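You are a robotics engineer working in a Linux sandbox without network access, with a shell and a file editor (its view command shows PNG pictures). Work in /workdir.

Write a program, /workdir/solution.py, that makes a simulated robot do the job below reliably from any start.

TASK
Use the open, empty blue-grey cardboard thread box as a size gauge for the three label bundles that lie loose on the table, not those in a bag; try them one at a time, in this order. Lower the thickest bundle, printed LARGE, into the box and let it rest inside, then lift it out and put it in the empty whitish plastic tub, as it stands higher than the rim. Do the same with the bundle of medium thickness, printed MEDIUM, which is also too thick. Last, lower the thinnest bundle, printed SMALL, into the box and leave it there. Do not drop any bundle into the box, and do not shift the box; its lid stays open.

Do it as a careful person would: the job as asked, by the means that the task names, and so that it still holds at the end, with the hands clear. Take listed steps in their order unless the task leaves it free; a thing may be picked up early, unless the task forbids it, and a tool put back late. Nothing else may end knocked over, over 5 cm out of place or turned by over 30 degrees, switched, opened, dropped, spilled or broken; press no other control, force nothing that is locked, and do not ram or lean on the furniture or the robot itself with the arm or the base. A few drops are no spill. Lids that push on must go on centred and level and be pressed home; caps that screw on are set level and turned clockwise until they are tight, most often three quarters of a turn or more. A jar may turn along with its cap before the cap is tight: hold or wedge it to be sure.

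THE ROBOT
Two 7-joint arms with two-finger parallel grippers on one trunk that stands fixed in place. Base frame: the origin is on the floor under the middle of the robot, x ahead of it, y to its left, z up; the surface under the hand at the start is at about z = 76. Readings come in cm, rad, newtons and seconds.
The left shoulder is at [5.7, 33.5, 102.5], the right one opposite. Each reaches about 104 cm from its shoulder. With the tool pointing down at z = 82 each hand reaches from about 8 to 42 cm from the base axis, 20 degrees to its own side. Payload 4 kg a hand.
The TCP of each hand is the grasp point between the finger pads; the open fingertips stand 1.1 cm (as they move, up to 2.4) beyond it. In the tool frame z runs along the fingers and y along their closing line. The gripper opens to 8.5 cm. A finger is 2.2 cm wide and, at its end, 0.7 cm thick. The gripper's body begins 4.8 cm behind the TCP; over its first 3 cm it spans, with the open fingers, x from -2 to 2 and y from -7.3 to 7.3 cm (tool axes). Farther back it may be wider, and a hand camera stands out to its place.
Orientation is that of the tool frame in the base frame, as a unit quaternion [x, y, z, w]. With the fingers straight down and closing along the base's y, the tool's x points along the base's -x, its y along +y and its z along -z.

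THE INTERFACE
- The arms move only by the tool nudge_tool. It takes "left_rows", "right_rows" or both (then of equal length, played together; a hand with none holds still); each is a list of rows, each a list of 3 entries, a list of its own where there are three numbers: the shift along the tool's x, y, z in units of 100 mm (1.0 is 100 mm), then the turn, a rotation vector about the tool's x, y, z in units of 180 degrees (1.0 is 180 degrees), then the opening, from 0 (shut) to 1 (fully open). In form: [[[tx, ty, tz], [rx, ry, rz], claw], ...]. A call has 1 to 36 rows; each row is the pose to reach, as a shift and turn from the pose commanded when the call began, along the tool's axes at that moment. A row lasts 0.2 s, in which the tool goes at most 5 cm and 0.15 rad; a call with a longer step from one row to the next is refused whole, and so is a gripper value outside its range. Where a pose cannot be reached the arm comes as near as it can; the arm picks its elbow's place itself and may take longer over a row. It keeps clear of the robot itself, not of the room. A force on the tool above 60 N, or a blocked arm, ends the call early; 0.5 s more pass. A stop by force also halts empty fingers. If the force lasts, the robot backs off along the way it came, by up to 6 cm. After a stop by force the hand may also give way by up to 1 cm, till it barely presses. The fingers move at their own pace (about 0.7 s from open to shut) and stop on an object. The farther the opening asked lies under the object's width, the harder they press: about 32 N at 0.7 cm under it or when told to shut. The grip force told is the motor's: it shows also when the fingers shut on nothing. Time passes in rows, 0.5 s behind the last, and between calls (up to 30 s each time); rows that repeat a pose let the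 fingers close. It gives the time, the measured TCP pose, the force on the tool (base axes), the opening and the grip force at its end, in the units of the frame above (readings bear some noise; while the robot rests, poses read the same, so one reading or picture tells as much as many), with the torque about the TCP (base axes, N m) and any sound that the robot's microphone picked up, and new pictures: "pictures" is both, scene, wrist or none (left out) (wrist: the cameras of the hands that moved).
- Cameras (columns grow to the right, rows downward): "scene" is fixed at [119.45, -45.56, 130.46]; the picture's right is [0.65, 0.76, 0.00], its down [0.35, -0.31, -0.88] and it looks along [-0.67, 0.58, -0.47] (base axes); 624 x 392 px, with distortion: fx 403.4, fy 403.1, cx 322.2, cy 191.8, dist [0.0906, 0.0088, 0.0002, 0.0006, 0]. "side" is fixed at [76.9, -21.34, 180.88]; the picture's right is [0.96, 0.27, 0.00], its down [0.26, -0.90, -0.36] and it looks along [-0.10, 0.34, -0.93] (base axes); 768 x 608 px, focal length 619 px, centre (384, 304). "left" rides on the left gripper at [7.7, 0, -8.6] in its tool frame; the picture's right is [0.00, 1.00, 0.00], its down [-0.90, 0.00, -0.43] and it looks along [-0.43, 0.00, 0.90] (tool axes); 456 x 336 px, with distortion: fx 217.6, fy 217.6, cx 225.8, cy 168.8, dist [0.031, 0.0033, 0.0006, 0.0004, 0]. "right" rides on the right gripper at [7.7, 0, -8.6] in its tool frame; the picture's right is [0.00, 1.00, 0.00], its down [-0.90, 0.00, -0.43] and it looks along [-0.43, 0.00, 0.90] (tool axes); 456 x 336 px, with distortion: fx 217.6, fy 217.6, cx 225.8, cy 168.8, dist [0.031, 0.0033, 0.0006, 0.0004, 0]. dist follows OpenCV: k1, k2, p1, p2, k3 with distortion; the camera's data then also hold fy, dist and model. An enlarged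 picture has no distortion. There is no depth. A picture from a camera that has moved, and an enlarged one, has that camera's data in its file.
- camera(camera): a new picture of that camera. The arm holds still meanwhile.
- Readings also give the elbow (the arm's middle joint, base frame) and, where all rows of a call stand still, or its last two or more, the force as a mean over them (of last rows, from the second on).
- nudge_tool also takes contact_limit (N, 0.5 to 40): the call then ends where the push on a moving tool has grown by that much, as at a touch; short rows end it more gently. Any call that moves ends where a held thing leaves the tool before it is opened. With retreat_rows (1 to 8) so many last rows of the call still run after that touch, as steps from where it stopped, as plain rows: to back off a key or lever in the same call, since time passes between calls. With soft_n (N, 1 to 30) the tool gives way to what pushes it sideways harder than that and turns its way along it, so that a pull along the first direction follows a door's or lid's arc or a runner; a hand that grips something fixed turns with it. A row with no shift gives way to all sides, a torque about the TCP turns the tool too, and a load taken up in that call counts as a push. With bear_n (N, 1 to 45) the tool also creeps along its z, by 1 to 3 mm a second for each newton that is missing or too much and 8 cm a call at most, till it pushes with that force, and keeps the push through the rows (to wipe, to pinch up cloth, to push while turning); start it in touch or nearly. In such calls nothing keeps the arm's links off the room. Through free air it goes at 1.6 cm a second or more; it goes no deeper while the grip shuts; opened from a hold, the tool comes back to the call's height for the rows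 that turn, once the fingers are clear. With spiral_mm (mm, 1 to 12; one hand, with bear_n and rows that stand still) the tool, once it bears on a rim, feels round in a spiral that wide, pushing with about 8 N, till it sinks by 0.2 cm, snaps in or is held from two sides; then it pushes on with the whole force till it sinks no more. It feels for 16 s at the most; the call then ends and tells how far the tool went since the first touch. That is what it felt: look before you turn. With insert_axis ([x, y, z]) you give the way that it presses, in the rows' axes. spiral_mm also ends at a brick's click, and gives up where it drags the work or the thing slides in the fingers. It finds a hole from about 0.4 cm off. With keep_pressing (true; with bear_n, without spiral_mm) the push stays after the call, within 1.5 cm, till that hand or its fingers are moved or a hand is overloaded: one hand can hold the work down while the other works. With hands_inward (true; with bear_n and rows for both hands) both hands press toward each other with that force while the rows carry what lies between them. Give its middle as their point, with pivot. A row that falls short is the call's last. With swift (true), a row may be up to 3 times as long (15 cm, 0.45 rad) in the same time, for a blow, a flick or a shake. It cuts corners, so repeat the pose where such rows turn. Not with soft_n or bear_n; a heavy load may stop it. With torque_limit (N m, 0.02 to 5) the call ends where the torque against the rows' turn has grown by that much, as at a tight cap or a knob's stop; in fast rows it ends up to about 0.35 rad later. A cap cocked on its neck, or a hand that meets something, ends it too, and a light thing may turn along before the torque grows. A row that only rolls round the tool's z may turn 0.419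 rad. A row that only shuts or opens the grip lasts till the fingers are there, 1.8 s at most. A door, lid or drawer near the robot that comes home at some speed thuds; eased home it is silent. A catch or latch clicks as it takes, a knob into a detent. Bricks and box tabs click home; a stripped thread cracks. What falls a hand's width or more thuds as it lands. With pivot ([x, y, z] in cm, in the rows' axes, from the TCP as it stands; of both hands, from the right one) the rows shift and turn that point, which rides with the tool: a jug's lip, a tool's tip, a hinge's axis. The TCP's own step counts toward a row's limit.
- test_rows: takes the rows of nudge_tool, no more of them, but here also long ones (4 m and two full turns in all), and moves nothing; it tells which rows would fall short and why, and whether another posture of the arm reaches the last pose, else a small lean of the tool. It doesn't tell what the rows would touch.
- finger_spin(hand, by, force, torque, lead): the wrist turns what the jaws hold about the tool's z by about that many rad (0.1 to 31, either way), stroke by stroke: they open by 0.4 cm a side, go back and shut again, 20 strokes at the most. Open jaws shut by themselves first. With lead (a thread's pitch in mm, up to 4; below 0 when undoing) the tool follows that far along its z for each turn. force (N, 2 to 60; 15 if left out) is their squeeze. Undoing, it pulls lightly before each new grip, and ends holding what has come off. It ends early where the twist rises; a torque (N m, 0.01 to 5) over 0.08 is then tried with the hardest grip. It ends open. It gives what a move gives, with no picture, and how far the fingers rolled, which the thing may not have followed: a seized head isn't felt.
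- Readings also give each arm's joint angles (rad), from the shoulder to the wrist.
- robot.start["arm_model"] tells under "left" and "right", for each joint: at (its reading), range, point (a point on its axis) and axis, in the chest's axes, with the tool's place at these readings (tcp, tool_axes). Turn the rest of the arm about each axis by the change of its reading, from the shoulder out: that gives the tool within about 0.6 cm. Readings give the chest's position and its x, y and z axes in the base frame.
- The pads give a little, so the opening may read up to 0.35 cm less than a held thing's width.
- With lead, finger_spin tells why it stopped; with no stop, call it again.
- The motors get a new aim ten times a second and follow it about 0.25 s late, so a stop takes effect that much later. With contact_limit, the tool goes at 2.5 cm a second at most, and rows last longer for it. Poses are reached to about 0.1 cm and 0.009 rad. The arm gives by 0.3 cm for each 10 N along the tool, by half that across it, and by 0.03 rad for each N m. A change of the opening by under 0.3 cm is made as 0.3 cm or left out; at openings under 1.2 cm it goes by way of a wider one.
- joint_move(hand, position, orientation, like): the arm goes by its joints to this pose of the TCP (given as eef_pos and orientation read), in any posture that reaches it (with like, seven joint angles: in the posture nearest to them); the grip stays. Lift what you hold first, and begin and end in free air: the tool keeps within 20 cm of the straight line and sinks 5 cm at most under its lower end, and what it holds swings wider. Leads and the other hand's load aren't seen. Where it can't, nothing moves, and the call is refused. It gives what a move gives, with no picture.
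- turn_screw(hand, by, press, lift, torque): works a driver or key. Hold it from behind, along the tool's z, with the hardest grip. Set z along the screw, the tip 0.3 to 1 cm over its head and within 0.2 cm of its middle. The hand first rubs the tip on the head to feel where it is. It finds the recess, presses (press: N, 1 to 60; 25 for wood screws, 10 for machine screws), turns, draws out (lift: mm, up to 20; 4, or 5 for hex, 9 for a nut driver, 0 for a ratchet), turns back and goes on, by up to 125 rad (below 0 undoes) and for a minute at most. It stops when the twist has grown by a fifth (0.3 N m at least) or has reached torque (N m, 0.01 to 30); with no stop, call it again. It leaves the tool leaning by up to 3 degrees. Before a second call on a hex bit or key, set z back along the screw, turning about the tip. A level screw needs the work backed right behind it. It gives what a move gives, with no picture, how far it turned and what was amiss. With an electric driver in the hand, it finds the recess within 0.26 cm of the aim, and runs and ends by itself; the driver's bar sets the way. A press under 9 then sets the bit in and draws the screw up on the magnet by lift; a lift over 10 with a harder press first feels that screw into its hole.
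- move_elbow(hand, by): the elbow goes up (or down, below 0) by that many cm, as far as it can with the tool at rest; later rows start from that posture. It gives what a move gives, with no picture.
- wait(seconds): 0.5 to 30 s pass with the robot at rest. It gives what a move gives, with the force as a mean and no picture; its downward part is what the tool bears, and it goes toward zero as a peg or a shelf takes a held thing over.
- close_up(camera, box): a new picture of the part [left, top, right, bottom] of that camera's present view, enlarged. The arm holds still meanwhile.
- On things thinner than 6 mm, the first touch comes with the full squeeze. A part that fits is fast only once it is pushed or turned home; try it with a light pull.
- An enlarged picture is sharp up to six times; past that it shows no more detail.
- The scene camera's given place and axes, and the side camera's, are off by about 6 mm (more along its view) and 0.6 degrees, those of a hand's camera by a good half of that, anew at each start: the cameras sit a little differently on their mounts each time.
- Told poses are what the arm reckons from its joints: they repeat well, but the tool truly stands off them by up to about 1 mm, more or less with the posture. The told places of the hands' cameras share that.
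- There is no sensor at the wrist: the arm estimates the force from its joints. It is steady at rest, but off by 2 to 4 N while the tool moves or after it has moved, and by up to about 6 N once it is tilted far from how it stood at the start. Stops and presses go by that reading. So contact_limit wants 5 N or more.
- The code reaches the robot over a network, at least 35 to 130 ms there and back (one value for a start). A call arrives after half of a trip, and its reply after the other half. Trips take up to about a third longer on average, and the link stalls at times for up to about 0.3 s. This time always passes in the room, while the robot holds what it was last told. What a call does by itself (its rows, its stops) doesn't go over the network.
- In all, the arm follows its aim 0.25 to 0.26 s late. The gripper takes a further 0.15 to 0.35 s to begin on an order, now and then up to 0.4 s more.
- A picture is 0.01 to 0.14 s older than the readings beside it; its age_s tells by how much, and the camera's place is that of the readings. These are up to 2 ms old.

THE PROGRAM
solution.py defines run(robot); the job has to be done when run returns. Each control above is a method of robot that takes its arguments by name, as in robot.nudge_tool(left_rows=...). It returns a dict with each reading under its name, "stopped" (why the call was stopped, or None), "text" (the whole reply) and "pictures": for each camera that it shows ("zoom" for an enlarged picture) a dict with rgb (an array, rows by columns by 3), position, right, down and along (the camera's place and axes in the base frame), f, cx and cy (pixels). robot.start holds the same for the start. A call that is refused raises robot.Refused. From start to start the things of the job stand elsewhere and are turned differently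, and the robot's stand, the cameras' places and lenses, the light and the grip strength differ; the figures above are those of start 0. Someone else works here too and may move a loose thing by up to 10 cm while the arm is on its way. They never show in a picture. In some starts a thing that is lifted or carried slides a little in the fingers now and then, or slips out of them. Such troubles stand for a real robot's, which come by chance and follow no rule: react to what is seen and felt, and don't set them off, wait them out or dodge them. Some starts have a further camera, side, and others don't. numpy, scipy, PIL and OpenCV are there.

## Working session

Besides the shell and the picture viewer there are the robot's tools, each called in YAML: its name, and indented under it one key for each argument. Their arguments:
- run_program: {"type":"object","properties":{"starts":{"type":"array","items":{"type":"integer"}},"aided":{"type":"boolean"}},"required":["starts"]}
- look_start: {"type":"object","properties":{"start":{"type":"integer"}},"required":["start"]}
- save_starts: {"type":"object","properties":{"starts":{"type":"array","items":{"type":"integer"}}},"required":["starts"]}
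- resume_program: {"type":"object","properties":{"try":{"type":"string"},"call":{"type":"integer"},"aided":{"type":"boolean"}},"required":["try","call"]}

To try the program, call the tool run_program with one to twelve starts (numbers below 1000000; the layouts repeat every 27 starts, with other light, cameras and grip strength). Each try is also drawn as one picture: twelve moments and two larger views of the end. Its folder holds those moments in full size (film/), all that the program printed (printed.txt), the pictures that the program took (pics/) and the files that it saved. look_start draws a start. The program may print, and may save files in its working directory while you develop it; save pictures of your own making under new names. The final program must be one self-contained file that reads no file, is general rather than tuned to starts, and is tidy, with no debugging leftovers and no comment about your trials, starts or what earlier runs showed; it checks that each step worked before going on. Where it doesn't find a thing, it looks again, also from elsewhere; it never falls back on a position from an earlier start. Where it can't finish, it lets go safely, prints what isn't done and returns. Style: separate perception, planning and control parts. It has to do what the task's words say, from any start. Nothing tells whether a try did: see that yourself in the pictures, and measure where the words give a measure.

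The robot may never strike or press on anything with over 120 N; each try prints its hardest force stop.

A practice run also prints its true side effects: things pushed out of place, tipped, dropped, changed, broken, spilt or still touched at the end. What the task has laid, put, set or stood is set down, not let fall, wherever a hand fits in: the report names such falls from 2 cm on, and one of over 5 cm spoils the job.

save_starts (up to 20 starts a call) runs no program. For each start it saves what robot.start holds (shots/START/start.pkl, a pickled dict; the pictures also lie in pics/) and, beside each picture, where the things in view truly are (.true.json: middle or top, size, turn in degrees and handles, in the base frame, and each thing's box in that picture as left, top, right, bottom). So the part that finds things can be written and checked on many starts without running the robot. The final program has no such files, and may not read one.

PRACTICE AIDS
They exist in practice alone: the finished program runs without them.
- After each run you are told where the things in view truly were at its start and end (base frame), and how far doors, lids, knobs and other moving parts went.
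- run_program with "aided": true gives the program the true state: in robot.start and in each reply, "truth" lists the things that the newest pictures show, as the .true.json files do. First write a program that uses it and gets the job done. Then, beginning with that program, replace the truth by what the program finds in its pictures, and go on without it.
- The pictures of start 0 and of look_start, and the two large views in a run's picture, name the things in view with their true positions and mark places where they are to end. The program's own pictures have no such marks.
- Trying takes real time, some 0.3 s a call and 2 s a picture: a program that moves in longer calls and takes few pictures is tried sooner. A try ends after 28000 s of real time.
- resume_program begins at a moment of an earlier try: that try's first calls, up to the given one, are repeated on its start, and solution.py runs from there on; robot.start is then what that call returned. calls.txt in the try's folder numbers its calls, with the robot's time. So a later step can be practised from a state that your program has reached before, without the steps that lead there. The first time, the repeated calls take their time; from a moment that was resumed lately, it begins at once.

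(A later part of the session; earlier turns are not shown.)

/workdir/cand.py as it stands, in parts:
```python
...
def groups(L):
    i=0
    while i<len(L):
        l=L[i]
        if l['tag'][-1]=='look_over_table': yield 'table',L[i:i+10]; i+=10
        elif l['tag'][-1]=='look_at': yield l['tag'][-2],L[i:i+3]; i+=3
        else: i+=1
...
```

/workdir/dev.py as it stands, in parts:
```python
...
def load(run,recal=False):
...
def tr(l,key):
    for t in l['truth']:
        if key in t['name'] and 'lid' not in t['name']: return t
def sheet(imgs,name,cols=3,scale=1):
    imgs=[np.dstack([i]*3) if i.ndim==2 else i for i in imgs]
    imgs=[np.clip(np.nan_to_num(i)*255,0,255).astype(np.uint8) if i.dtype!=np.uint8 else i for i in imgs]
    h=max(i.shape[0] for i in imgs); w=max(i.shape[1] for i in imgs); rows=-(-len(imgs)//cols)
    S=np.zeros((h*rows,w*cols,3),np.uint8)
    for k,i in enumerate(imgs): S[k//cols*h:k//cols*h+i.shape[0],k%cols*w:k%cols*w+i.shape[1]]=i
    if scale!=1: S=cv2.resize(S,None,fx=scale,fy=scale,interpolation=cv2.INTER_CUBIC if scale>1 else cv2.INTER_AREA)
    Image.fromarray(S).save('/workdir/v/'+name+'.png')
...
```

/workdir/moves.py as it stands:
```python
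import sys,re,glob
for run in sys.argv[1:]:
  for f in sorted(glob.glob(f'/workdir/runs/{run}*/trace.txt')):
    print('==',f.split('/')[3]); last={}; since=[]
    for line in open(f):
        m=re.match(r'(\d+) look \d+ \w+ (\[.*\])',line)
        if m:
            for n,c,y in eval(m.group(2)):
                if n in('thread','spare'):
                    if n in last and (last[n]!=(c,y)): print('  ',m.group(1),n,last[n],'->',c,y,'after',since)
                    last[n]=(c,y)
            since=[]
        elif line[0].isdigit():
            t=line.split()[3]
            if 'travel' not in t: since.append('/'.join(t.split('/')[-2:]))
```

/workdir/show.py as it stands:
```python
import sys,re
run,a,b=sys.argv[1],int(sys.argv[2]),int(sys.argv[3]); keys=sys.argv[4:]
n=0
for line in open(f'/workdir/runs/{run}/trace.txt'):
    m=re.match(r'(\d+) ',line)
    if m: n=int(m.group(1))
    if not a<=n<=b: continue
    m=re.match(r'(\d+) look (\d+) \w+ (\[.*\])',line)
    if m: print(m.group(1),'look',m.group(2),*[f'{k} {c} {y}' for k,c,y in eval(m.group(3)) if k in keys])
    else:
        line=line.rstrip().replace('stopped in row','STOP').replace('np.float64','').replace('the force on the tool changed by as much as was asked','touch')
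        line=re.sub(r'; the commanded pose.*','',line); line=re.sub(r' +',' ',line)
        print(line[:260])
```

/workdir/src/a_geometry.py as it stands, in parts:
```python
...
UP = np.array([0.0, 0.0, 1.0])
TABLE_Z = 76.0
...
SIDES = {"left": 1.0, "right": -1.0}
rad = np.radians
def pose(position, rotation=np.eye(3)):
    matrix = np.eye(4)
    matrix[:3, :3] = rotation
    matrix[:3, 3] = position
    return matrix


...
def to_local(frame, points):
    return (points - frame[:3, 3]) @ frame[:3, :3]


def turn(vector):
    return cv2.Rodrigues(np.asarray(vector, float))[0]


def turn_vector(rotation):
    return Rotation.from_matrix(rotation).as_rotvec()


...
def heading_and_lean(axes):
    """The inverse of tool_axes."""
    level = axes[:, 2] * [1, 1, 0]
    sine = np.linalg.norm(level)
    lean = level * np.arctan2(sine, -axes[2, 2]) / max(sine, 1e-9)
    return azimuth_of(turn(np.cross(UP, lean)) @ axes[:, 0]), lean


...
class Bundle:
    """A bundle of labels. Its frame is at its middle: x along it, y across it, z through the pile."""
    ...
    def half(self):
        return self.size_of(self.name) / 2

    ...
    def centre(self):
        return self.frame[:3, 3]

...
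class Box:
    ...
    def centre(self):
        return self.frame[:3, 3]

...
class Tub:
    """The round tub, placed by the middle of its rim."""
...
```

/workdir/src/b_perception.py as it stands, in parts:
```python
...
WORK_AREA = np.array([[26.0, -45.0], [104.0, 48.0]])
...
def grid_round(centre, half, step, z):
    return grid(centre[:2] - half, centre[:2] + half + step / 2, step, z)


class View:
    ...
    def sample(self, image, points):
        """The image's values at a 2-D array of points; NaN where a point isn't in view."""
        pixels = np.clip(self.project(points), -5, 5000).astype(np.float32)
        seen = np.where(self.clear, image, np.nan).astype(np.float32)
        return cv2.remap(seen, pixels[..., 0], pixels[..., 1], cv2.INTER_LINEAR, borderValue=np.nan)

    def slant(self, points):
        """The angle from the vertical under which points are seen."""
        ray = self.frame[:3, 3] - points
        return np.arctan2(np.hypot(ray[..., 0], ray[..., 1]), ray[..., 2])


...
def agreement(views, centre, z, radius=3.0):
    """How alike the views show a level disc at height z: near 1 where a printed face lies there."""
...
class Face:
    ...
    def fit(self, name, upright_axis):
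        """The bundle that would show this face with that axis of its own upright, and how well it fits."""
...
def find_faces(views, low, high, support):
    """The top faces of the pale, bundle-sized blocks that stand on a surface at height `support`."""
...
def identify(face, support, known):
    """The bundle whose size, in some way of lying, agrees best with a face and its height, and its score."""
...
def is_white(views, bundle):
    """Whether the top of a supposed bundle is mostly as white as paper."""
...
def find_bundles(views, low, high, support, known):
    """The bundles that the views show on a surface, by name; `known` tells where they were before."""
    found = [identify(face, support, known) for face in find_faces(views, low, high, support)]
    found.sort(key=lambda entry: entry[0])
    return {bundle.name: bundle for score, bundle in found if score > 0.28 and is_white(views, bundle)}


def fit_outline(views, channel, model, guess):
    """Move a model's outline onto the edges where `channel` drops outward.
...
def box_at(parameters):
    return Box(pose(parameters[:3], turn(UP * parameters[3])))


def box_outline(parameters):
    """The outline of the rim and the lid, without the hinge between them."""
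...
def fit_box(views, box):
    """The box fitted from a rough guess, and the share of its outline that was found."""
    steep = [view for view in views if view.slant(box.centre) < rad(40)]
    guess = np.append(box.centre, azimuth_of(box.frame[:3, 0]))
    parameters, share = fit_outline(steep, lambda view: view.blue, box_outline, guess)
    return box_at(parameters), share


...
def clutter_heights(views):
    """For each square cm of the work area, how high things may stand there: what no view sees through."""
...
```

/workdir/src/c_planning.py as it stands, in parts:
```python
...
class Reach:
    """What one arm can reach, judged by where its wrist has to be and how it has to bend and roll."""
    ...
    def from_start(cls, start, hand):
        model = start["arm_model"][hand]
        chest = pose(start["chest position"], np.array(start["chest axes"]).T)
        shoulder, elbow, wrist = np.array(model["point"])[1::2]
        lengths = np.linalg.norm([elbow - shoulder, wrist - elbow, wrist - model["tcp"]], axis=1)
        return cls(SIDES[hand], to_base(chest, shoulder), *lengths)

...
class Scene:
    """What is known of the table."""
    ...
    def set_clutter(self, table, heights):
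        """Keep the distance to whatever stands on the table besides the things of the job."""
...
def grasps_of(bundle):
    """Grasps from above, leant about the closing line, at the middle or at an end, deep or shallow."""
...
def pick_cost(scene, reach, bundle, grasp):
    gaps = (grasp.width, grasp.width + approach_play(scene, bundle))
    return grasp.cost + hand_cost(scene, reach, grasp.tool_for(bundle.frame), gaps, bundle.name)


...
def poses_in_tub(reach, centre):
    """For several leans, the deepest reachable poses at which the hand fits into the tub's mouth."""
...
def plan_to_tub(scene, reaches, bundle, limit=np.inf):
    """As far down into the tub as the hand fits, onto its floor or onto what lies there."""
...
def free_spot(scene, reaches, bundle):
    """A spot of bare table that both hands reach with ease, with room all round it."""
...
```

View /workdir/v/f14.png

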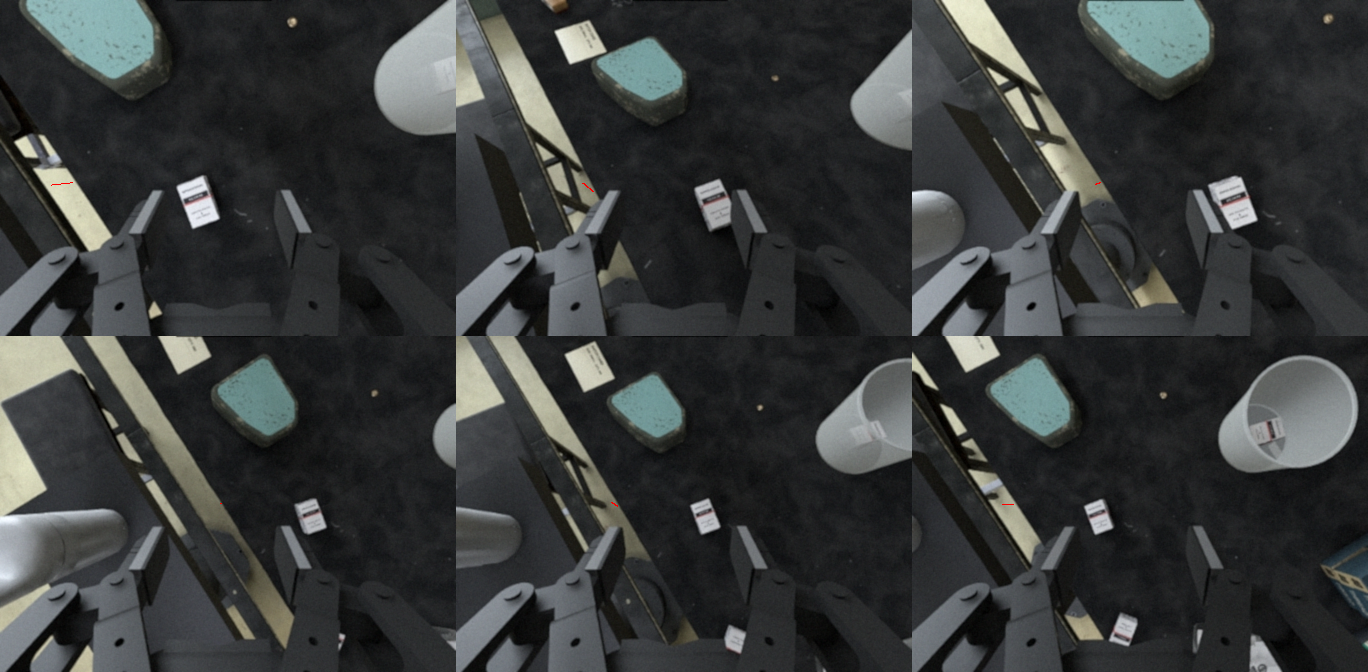

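```bash
cd /workdir
cat > a_tmp.py <<'E'
from dev import *
s=pickle.load(open('shots/9/start.pkl','rb'))
R={h:Reach.from_start(s,h) for h in SIDES}
for c in ((72.86,6.54,87.75),(73.16,6.6,87.8)):
  for h in R:
    P=poses_in_tub(R[h],c); print(h,len(P),[(round(np.degrees(np.linalg.norm(heading_and_lean(p[:3,:3])[1]))),round(p[2,3],1)) for p in P][::3])
L=load('011_start9')
V=[l['view'] for l in L[:10]]
box=box_at(np.array([76.36,-19.68,83.76,rad(1)]))
B=find_bundles(V,*WORK_AREA,TABLE_Z,{})
sc=Scene(box,Tub(np.array([72.86,6.54,87.75])),B); sc.set_clutter(*clutter_heights(V))
for kind in [l for l in L if 'gauge' in l['tag']][:1]:
    G=[l['view'] for l in L[kind['n']:kind['n']+3]]
    print({k:(b.centre,b.lies_flat) for k,b in find_bundles(G,box.centre[:2]-16,box.centre[:2]+16,TABLE_Z,B).items()})
b=Bundle('LARGE',pose([76.36,-19.63,83.28],turn(UP*rad(17)))); sc.bundles['LARGE']=b
print(plan_to_tub(sc,R,b)); print(free_spot(sc,R,b))
print(sorted((round(pick_cost(sc,R['right'],b,g),2) for g in grasps_of(b)))[:10])
E
python3 a_tmp.py; python3 show.py 011_start9 76 92 LARGE thread
```

```text
left 53 [(5, np.float64(84.5)), (5, np.float64(82.5)), (10, np.float64(84.8)), (10, np.float64(82.6)), (10, np.float64(82.8)), (15, np.float64(84.1)), (15, np.float64(82.4)), (15, np.float64(83.4)), (20, np.float64(84.0)), (20, np.float64(82.6)), (25, np.float64(85.7)), (25, np.float64(83.4)), (25, np.float64(83.0)), (30, np.float64(85.4)), (30, np.float64(83.9)), (30, np.float64(84.5)), (35, np.float64(84.5)), (35, np.float64(84.5))]
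right 44 [(10, np.float64(84.8)), (15, np.float64(83.6)), (15, np.float64(82.4)), (20, np.float64(84.7)), (20, np.float64(82.8)), (20, np.float64(83.5)), (25, np.float64(84.1)), (25, np.float64(83.0)), (30, np.float64(86.0)), (30, np.float64(84.1)), (30, np.float64(83.6)), (35, np.float64(85.7)), (35, np.float64(84.7)), (35, np.float64(85.1)), (40, np.float64(85.5))]
left 53 [(5, np.float64(84.6)), (5, np.float64(82.6)), (10, np.float64(84.1)), (10, np.float64(82.4)), (10, np.float64(83.6)), (15, np.float64(83.7)), (15, np.float64(82.5)), (20, np.float64(85.5)), (20, np.float64(83.3)), (20, np.float64(82.9)), (25, np.float64(85.1)), (25, np.float64(83.3)), (25, np.float64(83.7)), (30, np.float64(84.6)), (30, np.float64(83.5)), (35, np.float64(86.8)), (35, np.float64(84.5)), (35, np.float64(84.5))]
right 44 [(15, np.float64(85.1)), (15, np.float64(83.0)), (15, np.float64(83.0)), (20, np.float64(84.0)), (20, np.float64(82.6)), (25, np.float64(85.8)), (25, np.float64(83.5)), (25, np.float64(83.0)), (30, np.float64(85.4)), (30, np.float64(83.9)), (30, np.float64(84.6)), (35, np.float64(84.9)), (35, np.float64(84.7)), (40, np.float64(84.9)), (40, np.float64(85.5))]
{}
Carry(hand='right', grasp=Grasp(hold=array([[ 0.99,  0.  ,  0.13, -1.7 ],
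       [ 0.  , -1.  ,  0.  , -0.  ],
       [ 0.13,  0.  , -0.99,  2.3 ],
       [ 0.  ,  0.  ,  0.  ,  1.  ]]), width=np.float64(3.5), cost=np.float64(0.4257020947945036)), pick=array([[  0.95,   0.29,   0.12,  77.69],
       [  0.29,  -0.96,   0.04, -19.22],
       [  0.13,  -0.  ,  -0.99,  85.79],
       [  0.  ,   0.  ,   0.  ,   1.  ]]), place=array([[ 0.83,  0.51,  0.22, 74.08],
       [ 0.5 , -0.86,  0.13,  7.27],
       [ 0.26,  0.  , -0.97, 82.44],
       [ 0.  ,  0.  ,  0.  ,  1.  ]]), withdraw=array([-0.22, -0.13,  0.97]), cost=np.float64(1.6332925780766923))
[56. -5. 76.]
[np.float64(0.03), np.float64(0.13), np.float64(0.19), np.float64(0.26), np.float64(0.39), np.float64(0.43), np.float64(0.43), np.float64(0.5), np.float64(0.5), np.float64(0.5)]
76 t160 r lay_in_box/travel/move 14 [ 76.21 -19.68 94.54] err 0.05 0.6 gap 3.53 F [0.1, 0.0, -0.2]
77 t162 r lay_in_box/travel/feel 12 [ 76.27 -19.76 89.97] err 0.06 0.2 gap 3.53 F [-0.5, -0.3, 0.9]
78 look 25 LARGE [76.7, -19.7, 88.4] 106.0 thread [76.7, -19.7, 82.4] -89.0
79 t170 r lay_in_box/set_down/feel 30 [ 76.25 -19.68 84.72] err 0.56 0.1 gap 3.53 F [-0.1, 0.0, 2.8] STOP 30 (right hand): touch
80 t171 r set_down/let_go/set_opening 1 [ 76.18 -19.75 84.6 ] err 0.16 0.1 gap 4.49 F [0.5, -0.6, 0.7]
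81 t172 r set_down/let_go/move 3 [ 76.18 -19.73 90. ] err 0.10 0.3 gap 4.49 F [-0.1, -1.4, -0.4]
83 t176 r look_at/travel/move 6 [ 71.37 -28.35 99.06] err 0.03 0.2 gap 4.49 F [-0.6, -0.8, 0.1]
84 look 26 LARGE [76.6, -19.6, 83.2] 106.0 thread [76.7, -19.7, 82.4] -89.0
85 t178 r look_at/travel/move 4 [ 67.97 -21.21 98.59] err 0.09 0.4 gap 4.49 F [0.7, 0.2, 1.4]
86 look 27 LARGE [76.6, -19.6, 83.2] 106.0 thread [76.7, -19.7, 82.4] -89.0
87 t179 r look_at/travel/move 4 [ 68.46 -13.5 99.05] err 0.04 0.4 gap 4.49 F [1.4, -1.5, 0.7]
88 look 28 LARGE [76.6, -19.6, 83.2] 106.0 thread [76.7, -19.7, 82.4] -89.0
89 t182 r look_at/travel/move 6 [ 66.1 -10.23 112.54] err 0.12 0.3 gap 4.49 F [-0.8, -0.8, -1.4]
90 look 29 LARGE [76.6, -19.6, 83.2] 106.0 thread [76.7, -19.7, 82.4] -89.0
91 t184 r look_at/travel/move 6 [ 59.93 -22.87 110.4 ] err 0.02 0.4 gap 4.49 F [0.2, -0.4, -0.1]
92 look 30 LARGE [76.6, -19.6, 83.2] 106.0 thread [76.7, -19.7, 82.4] -89.0
```

```bash
cd /workdir; cat > a_tmp.py <<'E'
from cand import *
L=load('011_start9')
box=box_at(np.array([76.36,-19.68,83.76,rad(1)]))
known={'LARGE':Bundle('LARGE',pose([76.4,-19.7,83.1]))}
for i in (26,29,32):
    V=[l['view'] for l in L[i:i+3]]
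    print(i,fit_box(V,box)[0].centre)
    for f in find_faces(V,box.centre[:2]-9,box.centre[:2]+9,box.floor):
        s,b=identify(f,box.floor,known)
        print(i,f.centre,s,b and (b.name,b.lies_flat,b.centre,is_white(V,b)),[(n,a,round(f.fit(n,a)[0],2)) for n,a in (('LARGE',2),('LARGE',1),('MEDIUM',1))])
print(L[5]['view'].frame[:3,3]-L[5]['view'].told[:3,3])
import glob
for r in sorted(glob.glob('runs/01[01]_*/trace.txt')):
    print(r[5:16],[l[l.index('box [')+4:l.index(' tub [')] for l in open(r) if l.startswith('PLAN')][:1], end=' ')
    print([l[l.index('[')+1:l.index(']')].split()[2] for l in open(r) if 'lay_in_box/set_down/feel' in l])
E
python3 a_tmp.py
```

```text
26 [ 76.35 -19.56  83.51]
26 [ 76.36 -19.43  84.32] 0.4619773490428917 ('MEDIUM', np.True_, array([ 76.36, -19.53,  83.04]), np.True_) [('LARGE', 2, 0.47), ('LARGE', 1, 0.43), ('MEDIUM', 1, 0.35)]
26 [ 84.36 -15.93  85.06] 0.21083056390285584 ('LARGE', np.True_, array([ 84.36, -16.53,  83.41]), np.False_) [('LARGE', 2, 0.2), ('LARGE', 1, 0.2), ('MEDIUM', 1, 0.21)]
29 [ 76.54 -19.69  83.81]
29 [ 76.61 -19.43  84.84] 0.48762340188026426 ('LARGE', np.True_, array([ 76.41, -19.73,  83.3 ]), np.True_) [('LARGE', 2, 0.45), ('LARGE', 1, 0.4), ('MEDIUM', 1, 0.31)]
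29 [ 84.86 -22.68  85.26] 0.2592102885246277 ('SMALL', np.False_, array([ 84.66, -23.38,  83.51]), np.False_) [('LARGE', 2, 0.21), ('LARGE', 1, 0.24), ('MEDIUM', 1, 0.25)]
29 [ 84.61 -16.18  85.46] 0.12746155500411901 ('SMALL', np.False_, array([ 83.81, -15.78,  83.61]), np.False_) [('LARGE', 2, 0.17), ('LARGE', 1, 0.17), ('MEDIUM', 1, 0.18)]
29 [ 83.86 -17.93  84.06] 0.21554788410663522 ('MEDIUM', np.True_, array([ 84.76, -16.53,  82.91]), np.False_) [('LARGE', 2, 0.21), ('LARGE', 1, 0.2), ('MEDIUM', 1, 0.18)]
32 [ 76.34 -19.58  83.6 ]
32 [ 76.36 -19.43  84.8 ] 0.5335848712921143 ('LARGE', np.True_, array([ 76.36, -19.63,  83.28]), np.True_) [('LARGE', 2, 0.49), ('LARGE', 1, 0.44), ('MEDIUM', 1, 0.35)]
32 [ 84.61 -15.93  85.36] 0.18386721730232408 ('SMALL', np.False_, array([ 84.21, -15.63,  83.56]), np.False_) [('LARGE', 2, 0.2), ('LARGE', 1, 0.2), ('MEDIUM', 1, 0.21)]
[ 0.14 -0.53 -0.25]
010_start1/ ["[68.75 -3.4  77.57] yaw 157 True True ('right', 'cost 0.16', np.float64(3.5), 'lean 15 15', array([ 81.1, -24.7,  84.8])) box [ 81.42 -24.69  83.69]"] ['84.71', '84.5', '84.5']
010_start12 ["[75.5   5.   77.57] yaw 160 True False ('left', 'cost 5.20', np.float64(5.6), 'lean 7 7', array([52.3, 20.8, 79.8])) box [ 76.49 -14.56  83.65]"] ['84.72', '84.47', '84.45']
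010_start3/ ["[55.2  -1.35 77.62] yaw -117 True True ('right', 'cost 0.29', np.float64(3.5), 'lean 15 15', array([ 81.2, -14.7,  84.8])) box [ 81.52 -14.58  83.67]"] ['84.77', '84.52', '84.57']
010_start4/ ["[50.2   6.05 77.59] yaw 142 True True ('right', 'cost 0.03', np.float64(3.5), 'lean 7 7', array([ 76.4, -19.8,  84.9])) box [ 76.58 -19.74  83.69]"] ['84.88', '84.45', '84.59']
010_start5/ ["[ 70.1  -11.5   77.62] yaw -126 True True ('right', 'cost 0.20', np.float64(3.5), 'lean 15 15', array([ 81.2, -24.6,  84.8])) box [ 81.51 -24.57  83.69]"] ['84.69', '84.55', '84.57']
010_start6/ ["[70.7  -7.5  77.52] yaw 154 True True ('right', 'cost 0.08', np.float64(3.5), 'lean 8 8', array([ 76.3, -24.9,  85.2])) box [ 76.46 -24.91  83.97]"] ['84.8', '84.85', '84.47']
011_start10 ["[72.65  0.6  77.63] yaw 129 True True ('right', 'cost 0.11', np.float64(3.5), 'lean 15 15', array([ 76.2, -14.6,  84.9])) box [ 76.5  -14.55  83.76]"] ['84.67', '84.56', '84.51']
011_start11 ["[58.75 -4.6  77.55] yaw 135 True True ('right', 'cost 0.03', np.float64(3.5), 'lean 7 7', array([ 76.3, -19.7,  85. ])) box [ 76.48 -19.64  83.8 ]"] ['84.77', '84.45', '84.44', '84.31']
011_start13 ["[49.2   3.65 77.57] yaw -128 True True ('right', 'cost 0.29', np.float64(3.5), 'lean 7 8', array([ 76.6, -14.8,  84.9])) box [ 76.72 -14.76  83.7 ]"] ['84.88', '84.48', '84.6']
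011_start14 ["[51.85 -0.25 77.61] yaw 96 True True ('right', 'cost 0.05', np.float64(3.5), 'lean 8 8', array([ 76.4, -19.7,  84.9])) box [ 76.51 -19.7   83.71]"] ['84.79', '84.36']
011_start15 ["[65.4  -0.5  77.55] yaw 179 True True ('right', 'cost 0.14', np.float64(3.5), 'lean 8 8', array([ 76.4, -19.8,  85.1])) box [ 76.57 -19.79  83.86]"] ['84.77', '84.68', '84.8']
011_start16 ["[73.5  -4.85 77.55] yaw -142 True True ('right', 'cost 2.25', np.float64(3.5), 'lean 15 15', array([ 81.3, -19.9,  84.9])) box [ 81.61 -19.79  83.77]"] ['84.78', '84.81', '84.52', '84.45', '84.54']
011_start17 ["[67.75 13.05 77.64] yaw -129 True False ('left', 'cost 0.04', np.float64(3.5), 'lean 0 0', array([62. ,  3. , 79.2])) box [ 81.69 -19.56  83.79]"] ['84.76', '84.61']
011_start7/ ["[45.45 11.35 77.62] yaw -163 True True ('right', 'cost 0.21', np.float64(3.5), 'lean 15 15', array([ 81.3, -24.6,  84.9])) box [ 81.57 -24.62  83.72]"] ['84.78', '84.49', '84.4']
011_start8/ ["[35.3   9.1  77.56] yaw 108 True True ('right', 'cost 1.22', np.float64(3.5), 'lean 15 15', array([ 76.3, -19.6,  84.9])) box [ 76.56 -19.56  83.75]"] ['84.79', '84.5', '84.4']
011_start9/ ["[34.1  -6.05 77.6 ] yaw -147 True True ('right', 'cost 0.84', np.float64(3.5), 'lean 7 7', array([ 76.2, -19.7,  85. ])) box [ 76.36 -19.68  83.76]"] ['84.68', '84.72']
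```

```bash
cd /workdir; cat > a_tmp.py <<'E'
from dev import *
for r in ('011_start9','011_start7','011_start16','010_start6'):
    L=load(r)
    rel=[np.linalg.inv(l['tool'])@l['view'].told for l in L]
    P=np.array([x[:3,3] for x in rel]); R0=rel[0][:3,:3]
    A=np.degrees([turn_vector(R0.T@x[:3,:3]) for x in rel]); A-=np.median(A,axis=0)
    print(r,'pos sd',P.std(0),'ang sd',A.std(0),'max',np.abs(A).max(0),[k for k in L[0]['pic'] if k!='rgb'][-3:], [l['pic'].get('age_s') for l in L[24:34]])
    if r.endswith('9'): print(np.hstack([P-np.median(P,0),A])[26:35])
E
python3 a_tmp.py
```

```text
011_start9 pos sd [0.04 0.03 0.05] ang sd [0.07 0.06 0.04] max [0.21 0.16 0.08] ['dist', 'model', 'age_s'] [0.097, 0.102, 0.102, 0.094, 0.105, 0.091, 0.114, 0.101, 0.099, 0.1]
[[-0.    0.02 -0.01  0.08  0.03 -0.03]
 [-0.01  0.01 -0.03 -0.   -0.05  0.04]
 [-0.   -0.    0.01  0.06  0.   -0.07]
 [ 0.01  0.03  0.    0.   -0.09  0.04]
 [-0.01  0.07  0.01 -0.04  0.01  0.04]
 [-0.02  0.02  0.    0.01  0.03 -0.02]
 [ 0.01  0.03 -0.03 -0.   -0.05  0.04]
 [-0.04 -0.02 -0.01  0.11  0.04 -0.02]
 [-0.01  0.03  0.01 -0.   -0.02 -0.01]]
011_start7 pos sd [0.05 0.04 0.06] ang sd [0.05 0.05 0.05] max [0.15 0.12 0.12] ['dist', 'model', 'age_s'] [0.092, 0.08, 0.088, 0.101, 0.088, 0.1, 0.083, 0.091, 0.094, 0.098]
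011_start16 pos sd [0.04 0.04 0.08] ang sd [0.06 0.05 0.06] max [0.15 0.13 0.13] ['dist', 'model', 'age_s'] [0.081, 0.073, 0.078, 0.094, 0.092, 0.083, 0.094, 0.086, 0.101, 0.089]
010_start6 pos sd [0.05 0.04 0.08] ang sd [0.06 0.06 0.05] max [0.19 0.19 0.15] ['dist', 'model', 'age_s'] [0.098, 0.099, 0.091, 0.088, 0.098, 0.087, 0.101, 0.104, 0.077, 0.081]
```

```bash
cd /workdir; cat > a_tmp.py <<'E'
from dev import *
L=load('011_start9')
for i in (26,32):
    V=[l['view'] for l in L[i:i+3]]
    print([v.frame[:3,3] for v in V])
    for c in ([76.36,-19.43,0],[76.5,-19.6,0]):
      for rad_ in (3.0,1.3,1.7):
        print(i,rad_,' '.join('%.2f'%agreement(V,np.array(c),z,rad_) for z in np.arange(83.8,85.5,.1)))
V=[l['view'] for l in L[26:29]+L[32:35]]
sheet([v.sample(v.grey,grid_round(np.array([76.5,-19.6]),5,.04,84.8))/7 for v in V],'d9')
E
python3 a_tmp.py
```

```text
[array([ 74.18, -27.68, 109.6 ]), array([ 69.44, -20.87, 109.43]), array([ 71.25, -12.76, 109.57])]
26 3.0 0.76 0.80 0.83 0.86 0.89 0.91 0.93 0.94 0.95 0.94 0.93 0.91 0.88 0.85 0.81 0.77 0.73 0.69
26 1.3 0.86 0.88 0.90 0.91 0.92 0.92 0.92 0.91 0.90 0.89 0.87 0.84 0.81 0.77 0.73 0.70 0.66 0.62
26 1.7 0.81 0.83 0.85 0.88 0.90 0.92 0.93 0.94 0.94 0.93 0.91 0.87 0.83 0.78 0.74 0.68 0.63 0.59
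26 3.0 0.76 0.79 0.83 0.86 0.89 0.91 0.93 0.95 0.95 0.95 0.94 0.92 0.89 0.86 0.82 0.78 0.74 0.70
26 1.3 0.87 0.88 0.89 0.90 0.90 0.90 0.90 0.90 0.89 0.88 0.86 0.83 0.80 0.77 0.74 0.71 0.68 0.65
26 1.7 0.81 0.83 0.85 0.88 0.90 0.91 0.93 0.94 0.94 0.93 0.92 0.89 0.86 0.82 0.77 0.72 0.67 0.62
[array([ 74.12, -27.71, 109.78]), array([ 69.48, -21.02, 109.68]), array([ 71.22, -12.88, 109.71])]
32 3.0 0.72 0.75 0.79 0.82 0.85 0.88 0.91 0.93 0.95 0.95 0.95 0.95 0.93 0.91 0.88 0.85 0.81 0.77
32 1.3 0.74 0.78 0.81 0.84 0.87 0.90 0.92 0.94 0.95 0.96 0.96 0.96 0.95 0.93 0.90 0.87 0.83 0.79
32 1.7 0.71 0.75 0.78 0.82 0.85 0.89 0.92 0.94 0.96 0.97 0.97 0.96 0.94 0.91 0.87 0.83 0.79 0.74
32 3.0 0.70 0.74 0.78 0.82 0.85 0.88 0.91 0.93 0.95 0.96 0.96 0.95 0.94 0.92 0.89 0.86 0.82 0.78
32 1.3 0.76 0.78 0.81 0.83 0.86 0.88 0.90 0.92 0.94 0.95 0.95 0.95 0.94 0.92 0.89 0.86 0.83 0.80
32 1.7 0.70 0.74 0.77 0.81 0.84 0.88 0.91 0.93 0.95 0.97 0.97 0.97 0.96 0.93 0.90 0.86 0.82 0.77
```

View /workdir/v/d9.png

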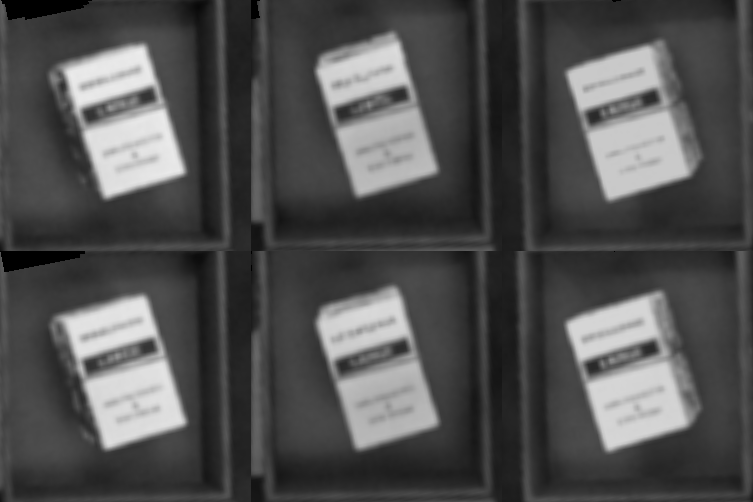

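```bash
cd /workdir; cat > hgt.py <<'E'
from cand import *
def agree_rect(views,b,z,half):
    u=grid_round(np.zeros(2),3.6,0.1,0); patch=u@b.frame[:3,:3].T+np.append(b.centre[:2],z)
    inside=np.all(np.abs(u[...,:2])<half,axis=-1)
    D=[]
    for v in views:
        g=v.sample(v.grey,patch); k=np.isfinite(g)
        if k[inside].mean()>.85:
            g=np.where(k,g,np.nanmean(g)); d=(cv2.GaussianBlur(g,(0,0),0.9)-cv2.GaussianBlur(g,(0,0),4))[inside]; d-=d.mean(); D.append(d/np.linalg.norm(d))
    if len(D)<2: return 0
    D=np.array(D); return (D@D.T)[np.triu_indices(len(D),1)].mean()
out=[]
for r in sys.argv[1:]:
    L=load(r)
    for kind,G in groups(L):
        if kind not in('table','locate_bundle'): continue
        V=[g['view'] for g in G]
        for n in Bundle.THICKNESS:
            t=next((tr(g,n) for g in G if tr(g,n)),None)
            if not t: continue
            b=Bundle(n,pose(t['centre'],turn(UP*rad((t['yaw'] or 0)+90))))
            if b.centre[2]-b.half[2]>76.2 and b.centre[2]<81.5: continue
            S=[v for v in V if v.slant(b.centre)<rad(48)]
            if kind!='table' and len([v for v in V if v.slant(b.centre)<rad(30)])<3: continue
            zs=b.top+np.arange(-.8,.81,.04); row=[]
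            for f in (lambda z:agreement(S,b.centre,z,1.3),lambda z:agreement(S,b.centre,z,1.7),lambda z:agreement(S,b.centre,z,3.0),lambda z:agree_rect(S,b,z,(2.5,1.55)),lambda z:agree_rect(S,b,z,(2.9,1.85))):
                a,z=max((f(z),z) for z in zs); row.append(z-b.top if a>.3 else np.nan)
            out.append([0 if kind=='table' else 1 if b.centre[2]<80 else 2]+row)
pickle.dump(out,open('/tmp/h_%s.pkl'%sys.argv[1],'wb'))
E
python3 hgt.py 011_start7 011_start8 011_start9 011_start10 011_start11 010_start1 010_start3 010_start4 & python3 hgt.py 011_start13 011_start14 011_start15 011_start16 010_start5 010_start6 010_start12; wait; python3 - <<'E'
import pickle,glob,numpy as np
np.set_printoptions(precision=2,suppress=True)
o=np.array(sum((pickle.load(open(f,'rb')) for f in glob.glob('/tmp/h_*.pkl')),[]))
for k in range(3):
    e=o[o[:,0]==k,1:]; print(k,len(e),'nan',np.isnan(e).sum(0),'mean',np.nanmean(e,0),'sd',np.nanstd(e,0),'min',np.nanmin(e,0),'max',np.nanmax(e,0))
E
```

```text
0 49 nan [0 0 0 0 0] mean [-0.01 -0.03 -0.09 -0.04 -0.07] sd [0.11 0.09 0.09 0.08 0.09] min [-0.32 -0.36 -0.36 -0.32 -0.36] max [0.32 0.16 0.12 0.16 0.12]
1 47 nan [0 1 1 1 1] mean [-0.03 -0.03 -0.2  -0.07 -0.11] sd [0.11 0.08 0.1  0.08 0.07] min [-0.56 -0.2  -0.56 -0.28 -0.32] max [0.16 0.12 0.08 0.08 0.04]
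2 42 nan [0 0 0 0 0] mean [-0.08 -0.07 -0.16 -0.09 -0.09] sd [0.12 0.07 0.07 0.07 0.07] min [-0.48 -0.28 -0.32 -0.28 -0.28] max [ 0.16  0.08 -0.04  0.04  0.04]
```

```bash
cd /workdir; cat > a_tmp.py <<'E'
from cand import *
import dev
out=[]
def outline5(p):
    pts,t,o=box_outline(p[:4]); return pts+p[4]*o,t,o
for r in sys.argv[1:]:
    L=load(r)
    for kind,G in groups(L):
        if kind!='locate_box' and 'gauge' not in G[0]['tag']: continue
        V=[g['view'] for g in G]; t=next(tr(g,'thread') for g in G if tr(g,'thread'))
        c=np.array(t['centre'])+[0,0,1.2]; g=np.append(c,rad(t['yaw']+90))
        a,_=fit_outline(V,lambda v:v.blue,box_outline,g); b,_=fit_outline(V,lambda v:v.blue,outline5,np.append(g,0))
        out.append([kind=='locate_box',*(a-g)[:3],*(b[:4]-g)[:3],b[4]])
pickle.dump(out,open('/tmp/b_%s.pkl'%sys.argv[1],'wb'))
E
python3 a_tmp.py 011_start7 011_start8 011_start9 011_start10 011_start11 010_start1 010_start3 010_start4 & python3 a_tmp.py 011_start13 011_start14 011_start15 011_start16 010_start5 010_start6 010_start12; wait; python3 - <<'E'
import pickle,glob,numpy as np
np.set_printoptions(precision=2,suppress=True,linewidth=200)
o=np.array(sum((pickle.load(open(f,'rb')) for f in glob.glob('/tmp/b_*.pkl')),[]))
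for k in range(2):
    e=o[o[:,0]==k,1:]; print(k,len(e),'mean',np.nanmean(e,0),'sd',np.nanstd(e,0),'\n  min',np.nanmin(e,0),'max',np.nanmax(e,0))
E
```

```text
0 42 mean [-0.18  0.09 -0.   -0.17  0.09 -0.04  0.01] sd [0.09 0.11 0.08 0.08 0.11 0.08 0.02] 
  min [-0.35 -0.25 -0.15 -0.32 -0.25 -0.31 -0.02] max [ 0.    0.24  0.21 -0.    0.25  0.13  0.1 ]
1 15 mean [-0.08  0.09  0.15 -0.07  0.09  0.08  0.03] sd [0.09 0.11 0.08 0.08 0.12 0.04 0.03] 
  min [-0.24 -0.21  0.06 -0.23 -0.28  0.03 -0.  ] max [0.14 0.24 0.36 0.14 0.24 0.18 0.12]
```

```bash
cd /workdir; cat > slides.py <<'E'
from dev import *
for path in sorted(sum((glob.glob(f'runs/{a}*/log.pkl') for a in sys.argv[1:]),[])):
    log=pickle.load(open(path,'rb')); row=[]
    for l in log:
        if l['load'] and tr(l,l['load'][0]):
            c=(l['tool']@l['load'][1])[:3,3]; d=to_local(l['tool'],np.array(tr(l,l['load'][0])['centre']))-to_local(l['tool'],c)
            row.append('%s%d(%.1f %.1f %.1f)'%(l['load'][0][0],l['n'],*d))
    print(path[5:16],*row)
E
python3 slides.py 010 011; grep -n "pick/feel.*stopped" runs/011_start13/trace.txt | cut -c1-130; grep PLAN runs/011_start13/trace.txt | sed -n 2,4p | cut -c1-220
```

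```text
010_start1/ L17(0.1 0.0 -0.1) L26(0.1 -0.1 -0.1) M34(0.2 -0.0 0.1) M43(0.0 0.0 0.0) S51(0.0 -0.1 -0.1)
010_start12 L21(-0.0 -0.0 -0.1) L26(0.1 0.0 -0.1) L27(0.1 -0.0 -0.1) L28(0.2 0.0 -0.1) L29(0.1 0.0 -0.1) L30(0.1 -0.0 -0.1) M38(-0.3 -0.0 0.0) M43(0.0 -0.0 0.1) S51(-0.1 -0.1 -0.0)
010_start3/ L21(0.1 0.0 0.0) L30(-0.2 0.0 0.1) M38(-0.0 -0.0 0.0) M47(-0.1 0.0 0.1) S55(0.0 -0.0 0.0)
010_start4/ L21(0.1 0.1 0.1) L30(0.1 -0.0 0.1) M38(-0.1 -0.0 -0.0) M47(-0.0 -0.0 -0.1) S71(-0.0 0.1 0.1)
010_start5/ L21(0.2 0.1 0.1) L26(0.1 0.1 -0.0) M34(0.2 0.0 0.0) M39(0.0 0.1 0.2) S63(-0.1 0.1 -0.0)
010_start6/ L17(0.1 -0.1 0.0) L26(0.1 -0.1 -0.0) M50(0.0 -0.1 0.2) M59(0.2 -0.1 0.0) S67(0.1 -0.2 0.0)
011_start10 L24(0.0 0.0 -0.0) L33(-0.1 -0.0 0.0) M44(0.1 0.1 0.1) M53(0.1 0.0 0.1) S61(0.2 0.0 0.0)
011_start11 L20(0.1 0.0 -0.0) L25(0.2 0.0 0.1) M37(0.1 0.0 0.1) M42(0.2 0.0 0.0) M47(0.1 0.1 0.1) S55(0.2 0.1 -0.1)
011_start13 L17(-0.1 -0.1 0.0) L36(-0.1 0.0 -0.1) M44(-0.1 -0.0 0.0) M49(-0.1 -0.1 0.1) S57(0.1 -0.1 0.2)
011_start14 L20(0.1 0.0 -0.1) L29(0.0 -0.0 -0.0) M47(0.1 0.1 -0.1) M52(0.1 0.0 0.1)
011_start15 L20(-0.0 0.0 0.0) L28(-0.0 -0.0 -0.1) L36(-0.1 -0.0 -0.0)
011_start16 L17(-0.1 0.0 -0.0) L26(0.1 -0.0 -0.1) M34(0.1 -0.0 0.1) M43(-0.1 -0.0 0.1) S54(0.1 0.0 0.0) S62(0.1 -0.0 -0.1) S70(-0.0 0.0 0.0)
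011_start17 L27(-0.1 0.1 -0.0) L32(-0.2 0.0 0.1) M40(-0.1 0.1 -0.1) M45(-0.2 0.1 0.2)
011_start7/ L17(-0.1 -0.0 -0.0) L29(-0.1 -0.0 0.1) M37(-0.1 -0.0 -0.1) M46(0.0 -0.0 -0.0) S54(0.1 -0.0 -0.2)
011_start8/ L17(-0.1 0.1 0.0) L29(-0.0 -0.1 -0.0) M37(-0.2 0.1 0.1) M42(-0.1 0.1 -0.2) S50(-0.1 0.1 -0.0)
011_start9/ L17(0.1 0.0 -0.1) L25(0.3 0.1 -0.0)
90:87 t174 l bring/pick/feel 13 [57.55  0.85 81.14] err 1.03 0.4 gap 5.52 F [-0.8, 1.4, 0.8] stopped in row 13 (left hand): the fo
PLAN LARGE plan_to_tub [ 76.62 -14.86  83.2 ] yaw 107 True False ('right', 'cost 0.11', np.float64(3.5), 'lean 8 8', array([55.8,  1. , 79.2])) box [ 76.72 -14.76  83.7 ] tub [77.38  3.97 87.83] 1.2s
PLAN LARGE plan_to_tub [56.02  0.98 77.67] yaw 90 True True ('left', 'cost 1.44', np.float64(3.5), 'lean 0 15', array([78.7,  3.4, 82.5])) box [ 76.72 -14.76  83.7 ] tub [77.38  3.97 87.83] 0.1s
PLAN LARGE plan_to_tub [55.92  0.88 77.58] yaw 91 True True ('left', 'cost 1.44', np.float64(3.5), 'lean 0 15', array([78.7,  3.4, 82.5])) box [ 76.72 -14.76  83.7 ] tub [77.37  3.94 87.77] 0.3s
```

```bash
cd /workdir; python3 show.py 011_start13 83 102 LARGE | cut -c1-140; python3 moves.py 011_start13 | cut -c1-200
```

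```text
83 t164 l bring/pick/set_opening 1 [ 74.09 13.44 103.8 ] err 0.09 0.1 gap 5.52 F [0.8, -1.3, 0.8]
84 t166 l pick/travel/move 10 [57.51 0.93 92.55] err 0.07 0.3 gap 5.52 F [-0.2, -1.0, 1.7]
85 t171 l pick/travel/feel 19 [57.5 0.92 85.13] err 0.02 0.2 gap 5.52 F [-0.6, -0.1, 1.8]
86 look 28 LARGE [56.0, 1.0, 77.6] 90.0
87 t174 l bring/pick/feel 13 [57.55 0.85 81.14] err 1.03 0.4 gap 5.52 F [-0.8, 1.4, 0.8] STOP 13 (left hand): touch
88 t175 l bring/make_free/set_opening 1 [57.55 0.85 81.13] err 0.01 0.0 gap 6.43 F [-0.5, 1.0, -0.2]
89 t176 l bring/make_free/move 3 [57.54 0.9 86.14] err 0.05 0.2 gap 6.43 F [1.2, 0.4, 0.4]
PLAN LARGE plan_to_tub [55.92 0.88 77.58] yaw 91 True True ('left', 'cost 1.44', (3.5), 'lean 0 15', array([78.7, 3.4, 82.5])) box [ 76.72 -
90 t178 l look_at/travel/move 4 [57.52 0.87 92.15] err 0.04 0.0 gap 6.43 F [0.3, -0.1, 0.7]
91 t181 l look_at/travel/move 10 [55. 10.5 93.63] err 0.08 0.4 gap 6.43 F [-0.5, -0.2, 2.2]
92 look 29 LARGE [61.4, -2.3, 77.6] 90.0
93 t183 l look_at/travel/move 6 [56.17 0.7 93.31] err 0.10 0.5 gap 6.43 F [-1.2, -0.1, 0.2]
94 look 30 LARGE [61.4, -2.3, 77.6] 90.0
95 t185 l look_at/travel/move 6 [46.75 -2.14 93.7 ] err 0.08 0.3 gap 6.43 F [0.3, -0.5, 1.5]
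96 look 31 LARGE [61.4, -2.3, 77.6] 90.0
97 t188 l look_at/travel/move 10 [ 68.42 -0.51 103.63] err 0.11 0.1 gap 6.43 F [-0.7, -1.0, 1.2]
98 look 32 LARGE [61.4, -2.3, 77.6] 90.0
99 t190 l look_at/travel/move 4 [ 67.9 7.8 102.7] err 0.13 0.2 gap 6.43 F [0.3, -1.1, 0.9]
100 look 33 LARGE [61.4, -2.3, 77.6] 90.0
101 t191 l look_at/travel/move 4 [ 74.1 13.46 103.7 ] err 0.02 0.5 gap 6.43 F [-0.4, -2.6, 1.1]
102 look 34 LARGE [61.4, -2.3, 77.6] 90.0
PLAN LARGE plan_to_tub [61.42 -2.37 77.53] yaw 91 True True ('left', 'cost 1.82', (3.5), 'lean 8 15', array([78.7, 3.4, 82.5])) box [ 76.72 
== 011_start13
   51 thread ([76.6, -14.8, 82.4], -89.0) -> [76.7, -14.8, 82.4] -88.0 after ['set_down/feel', 'let_go/set_opening', 'let_go/move']
```

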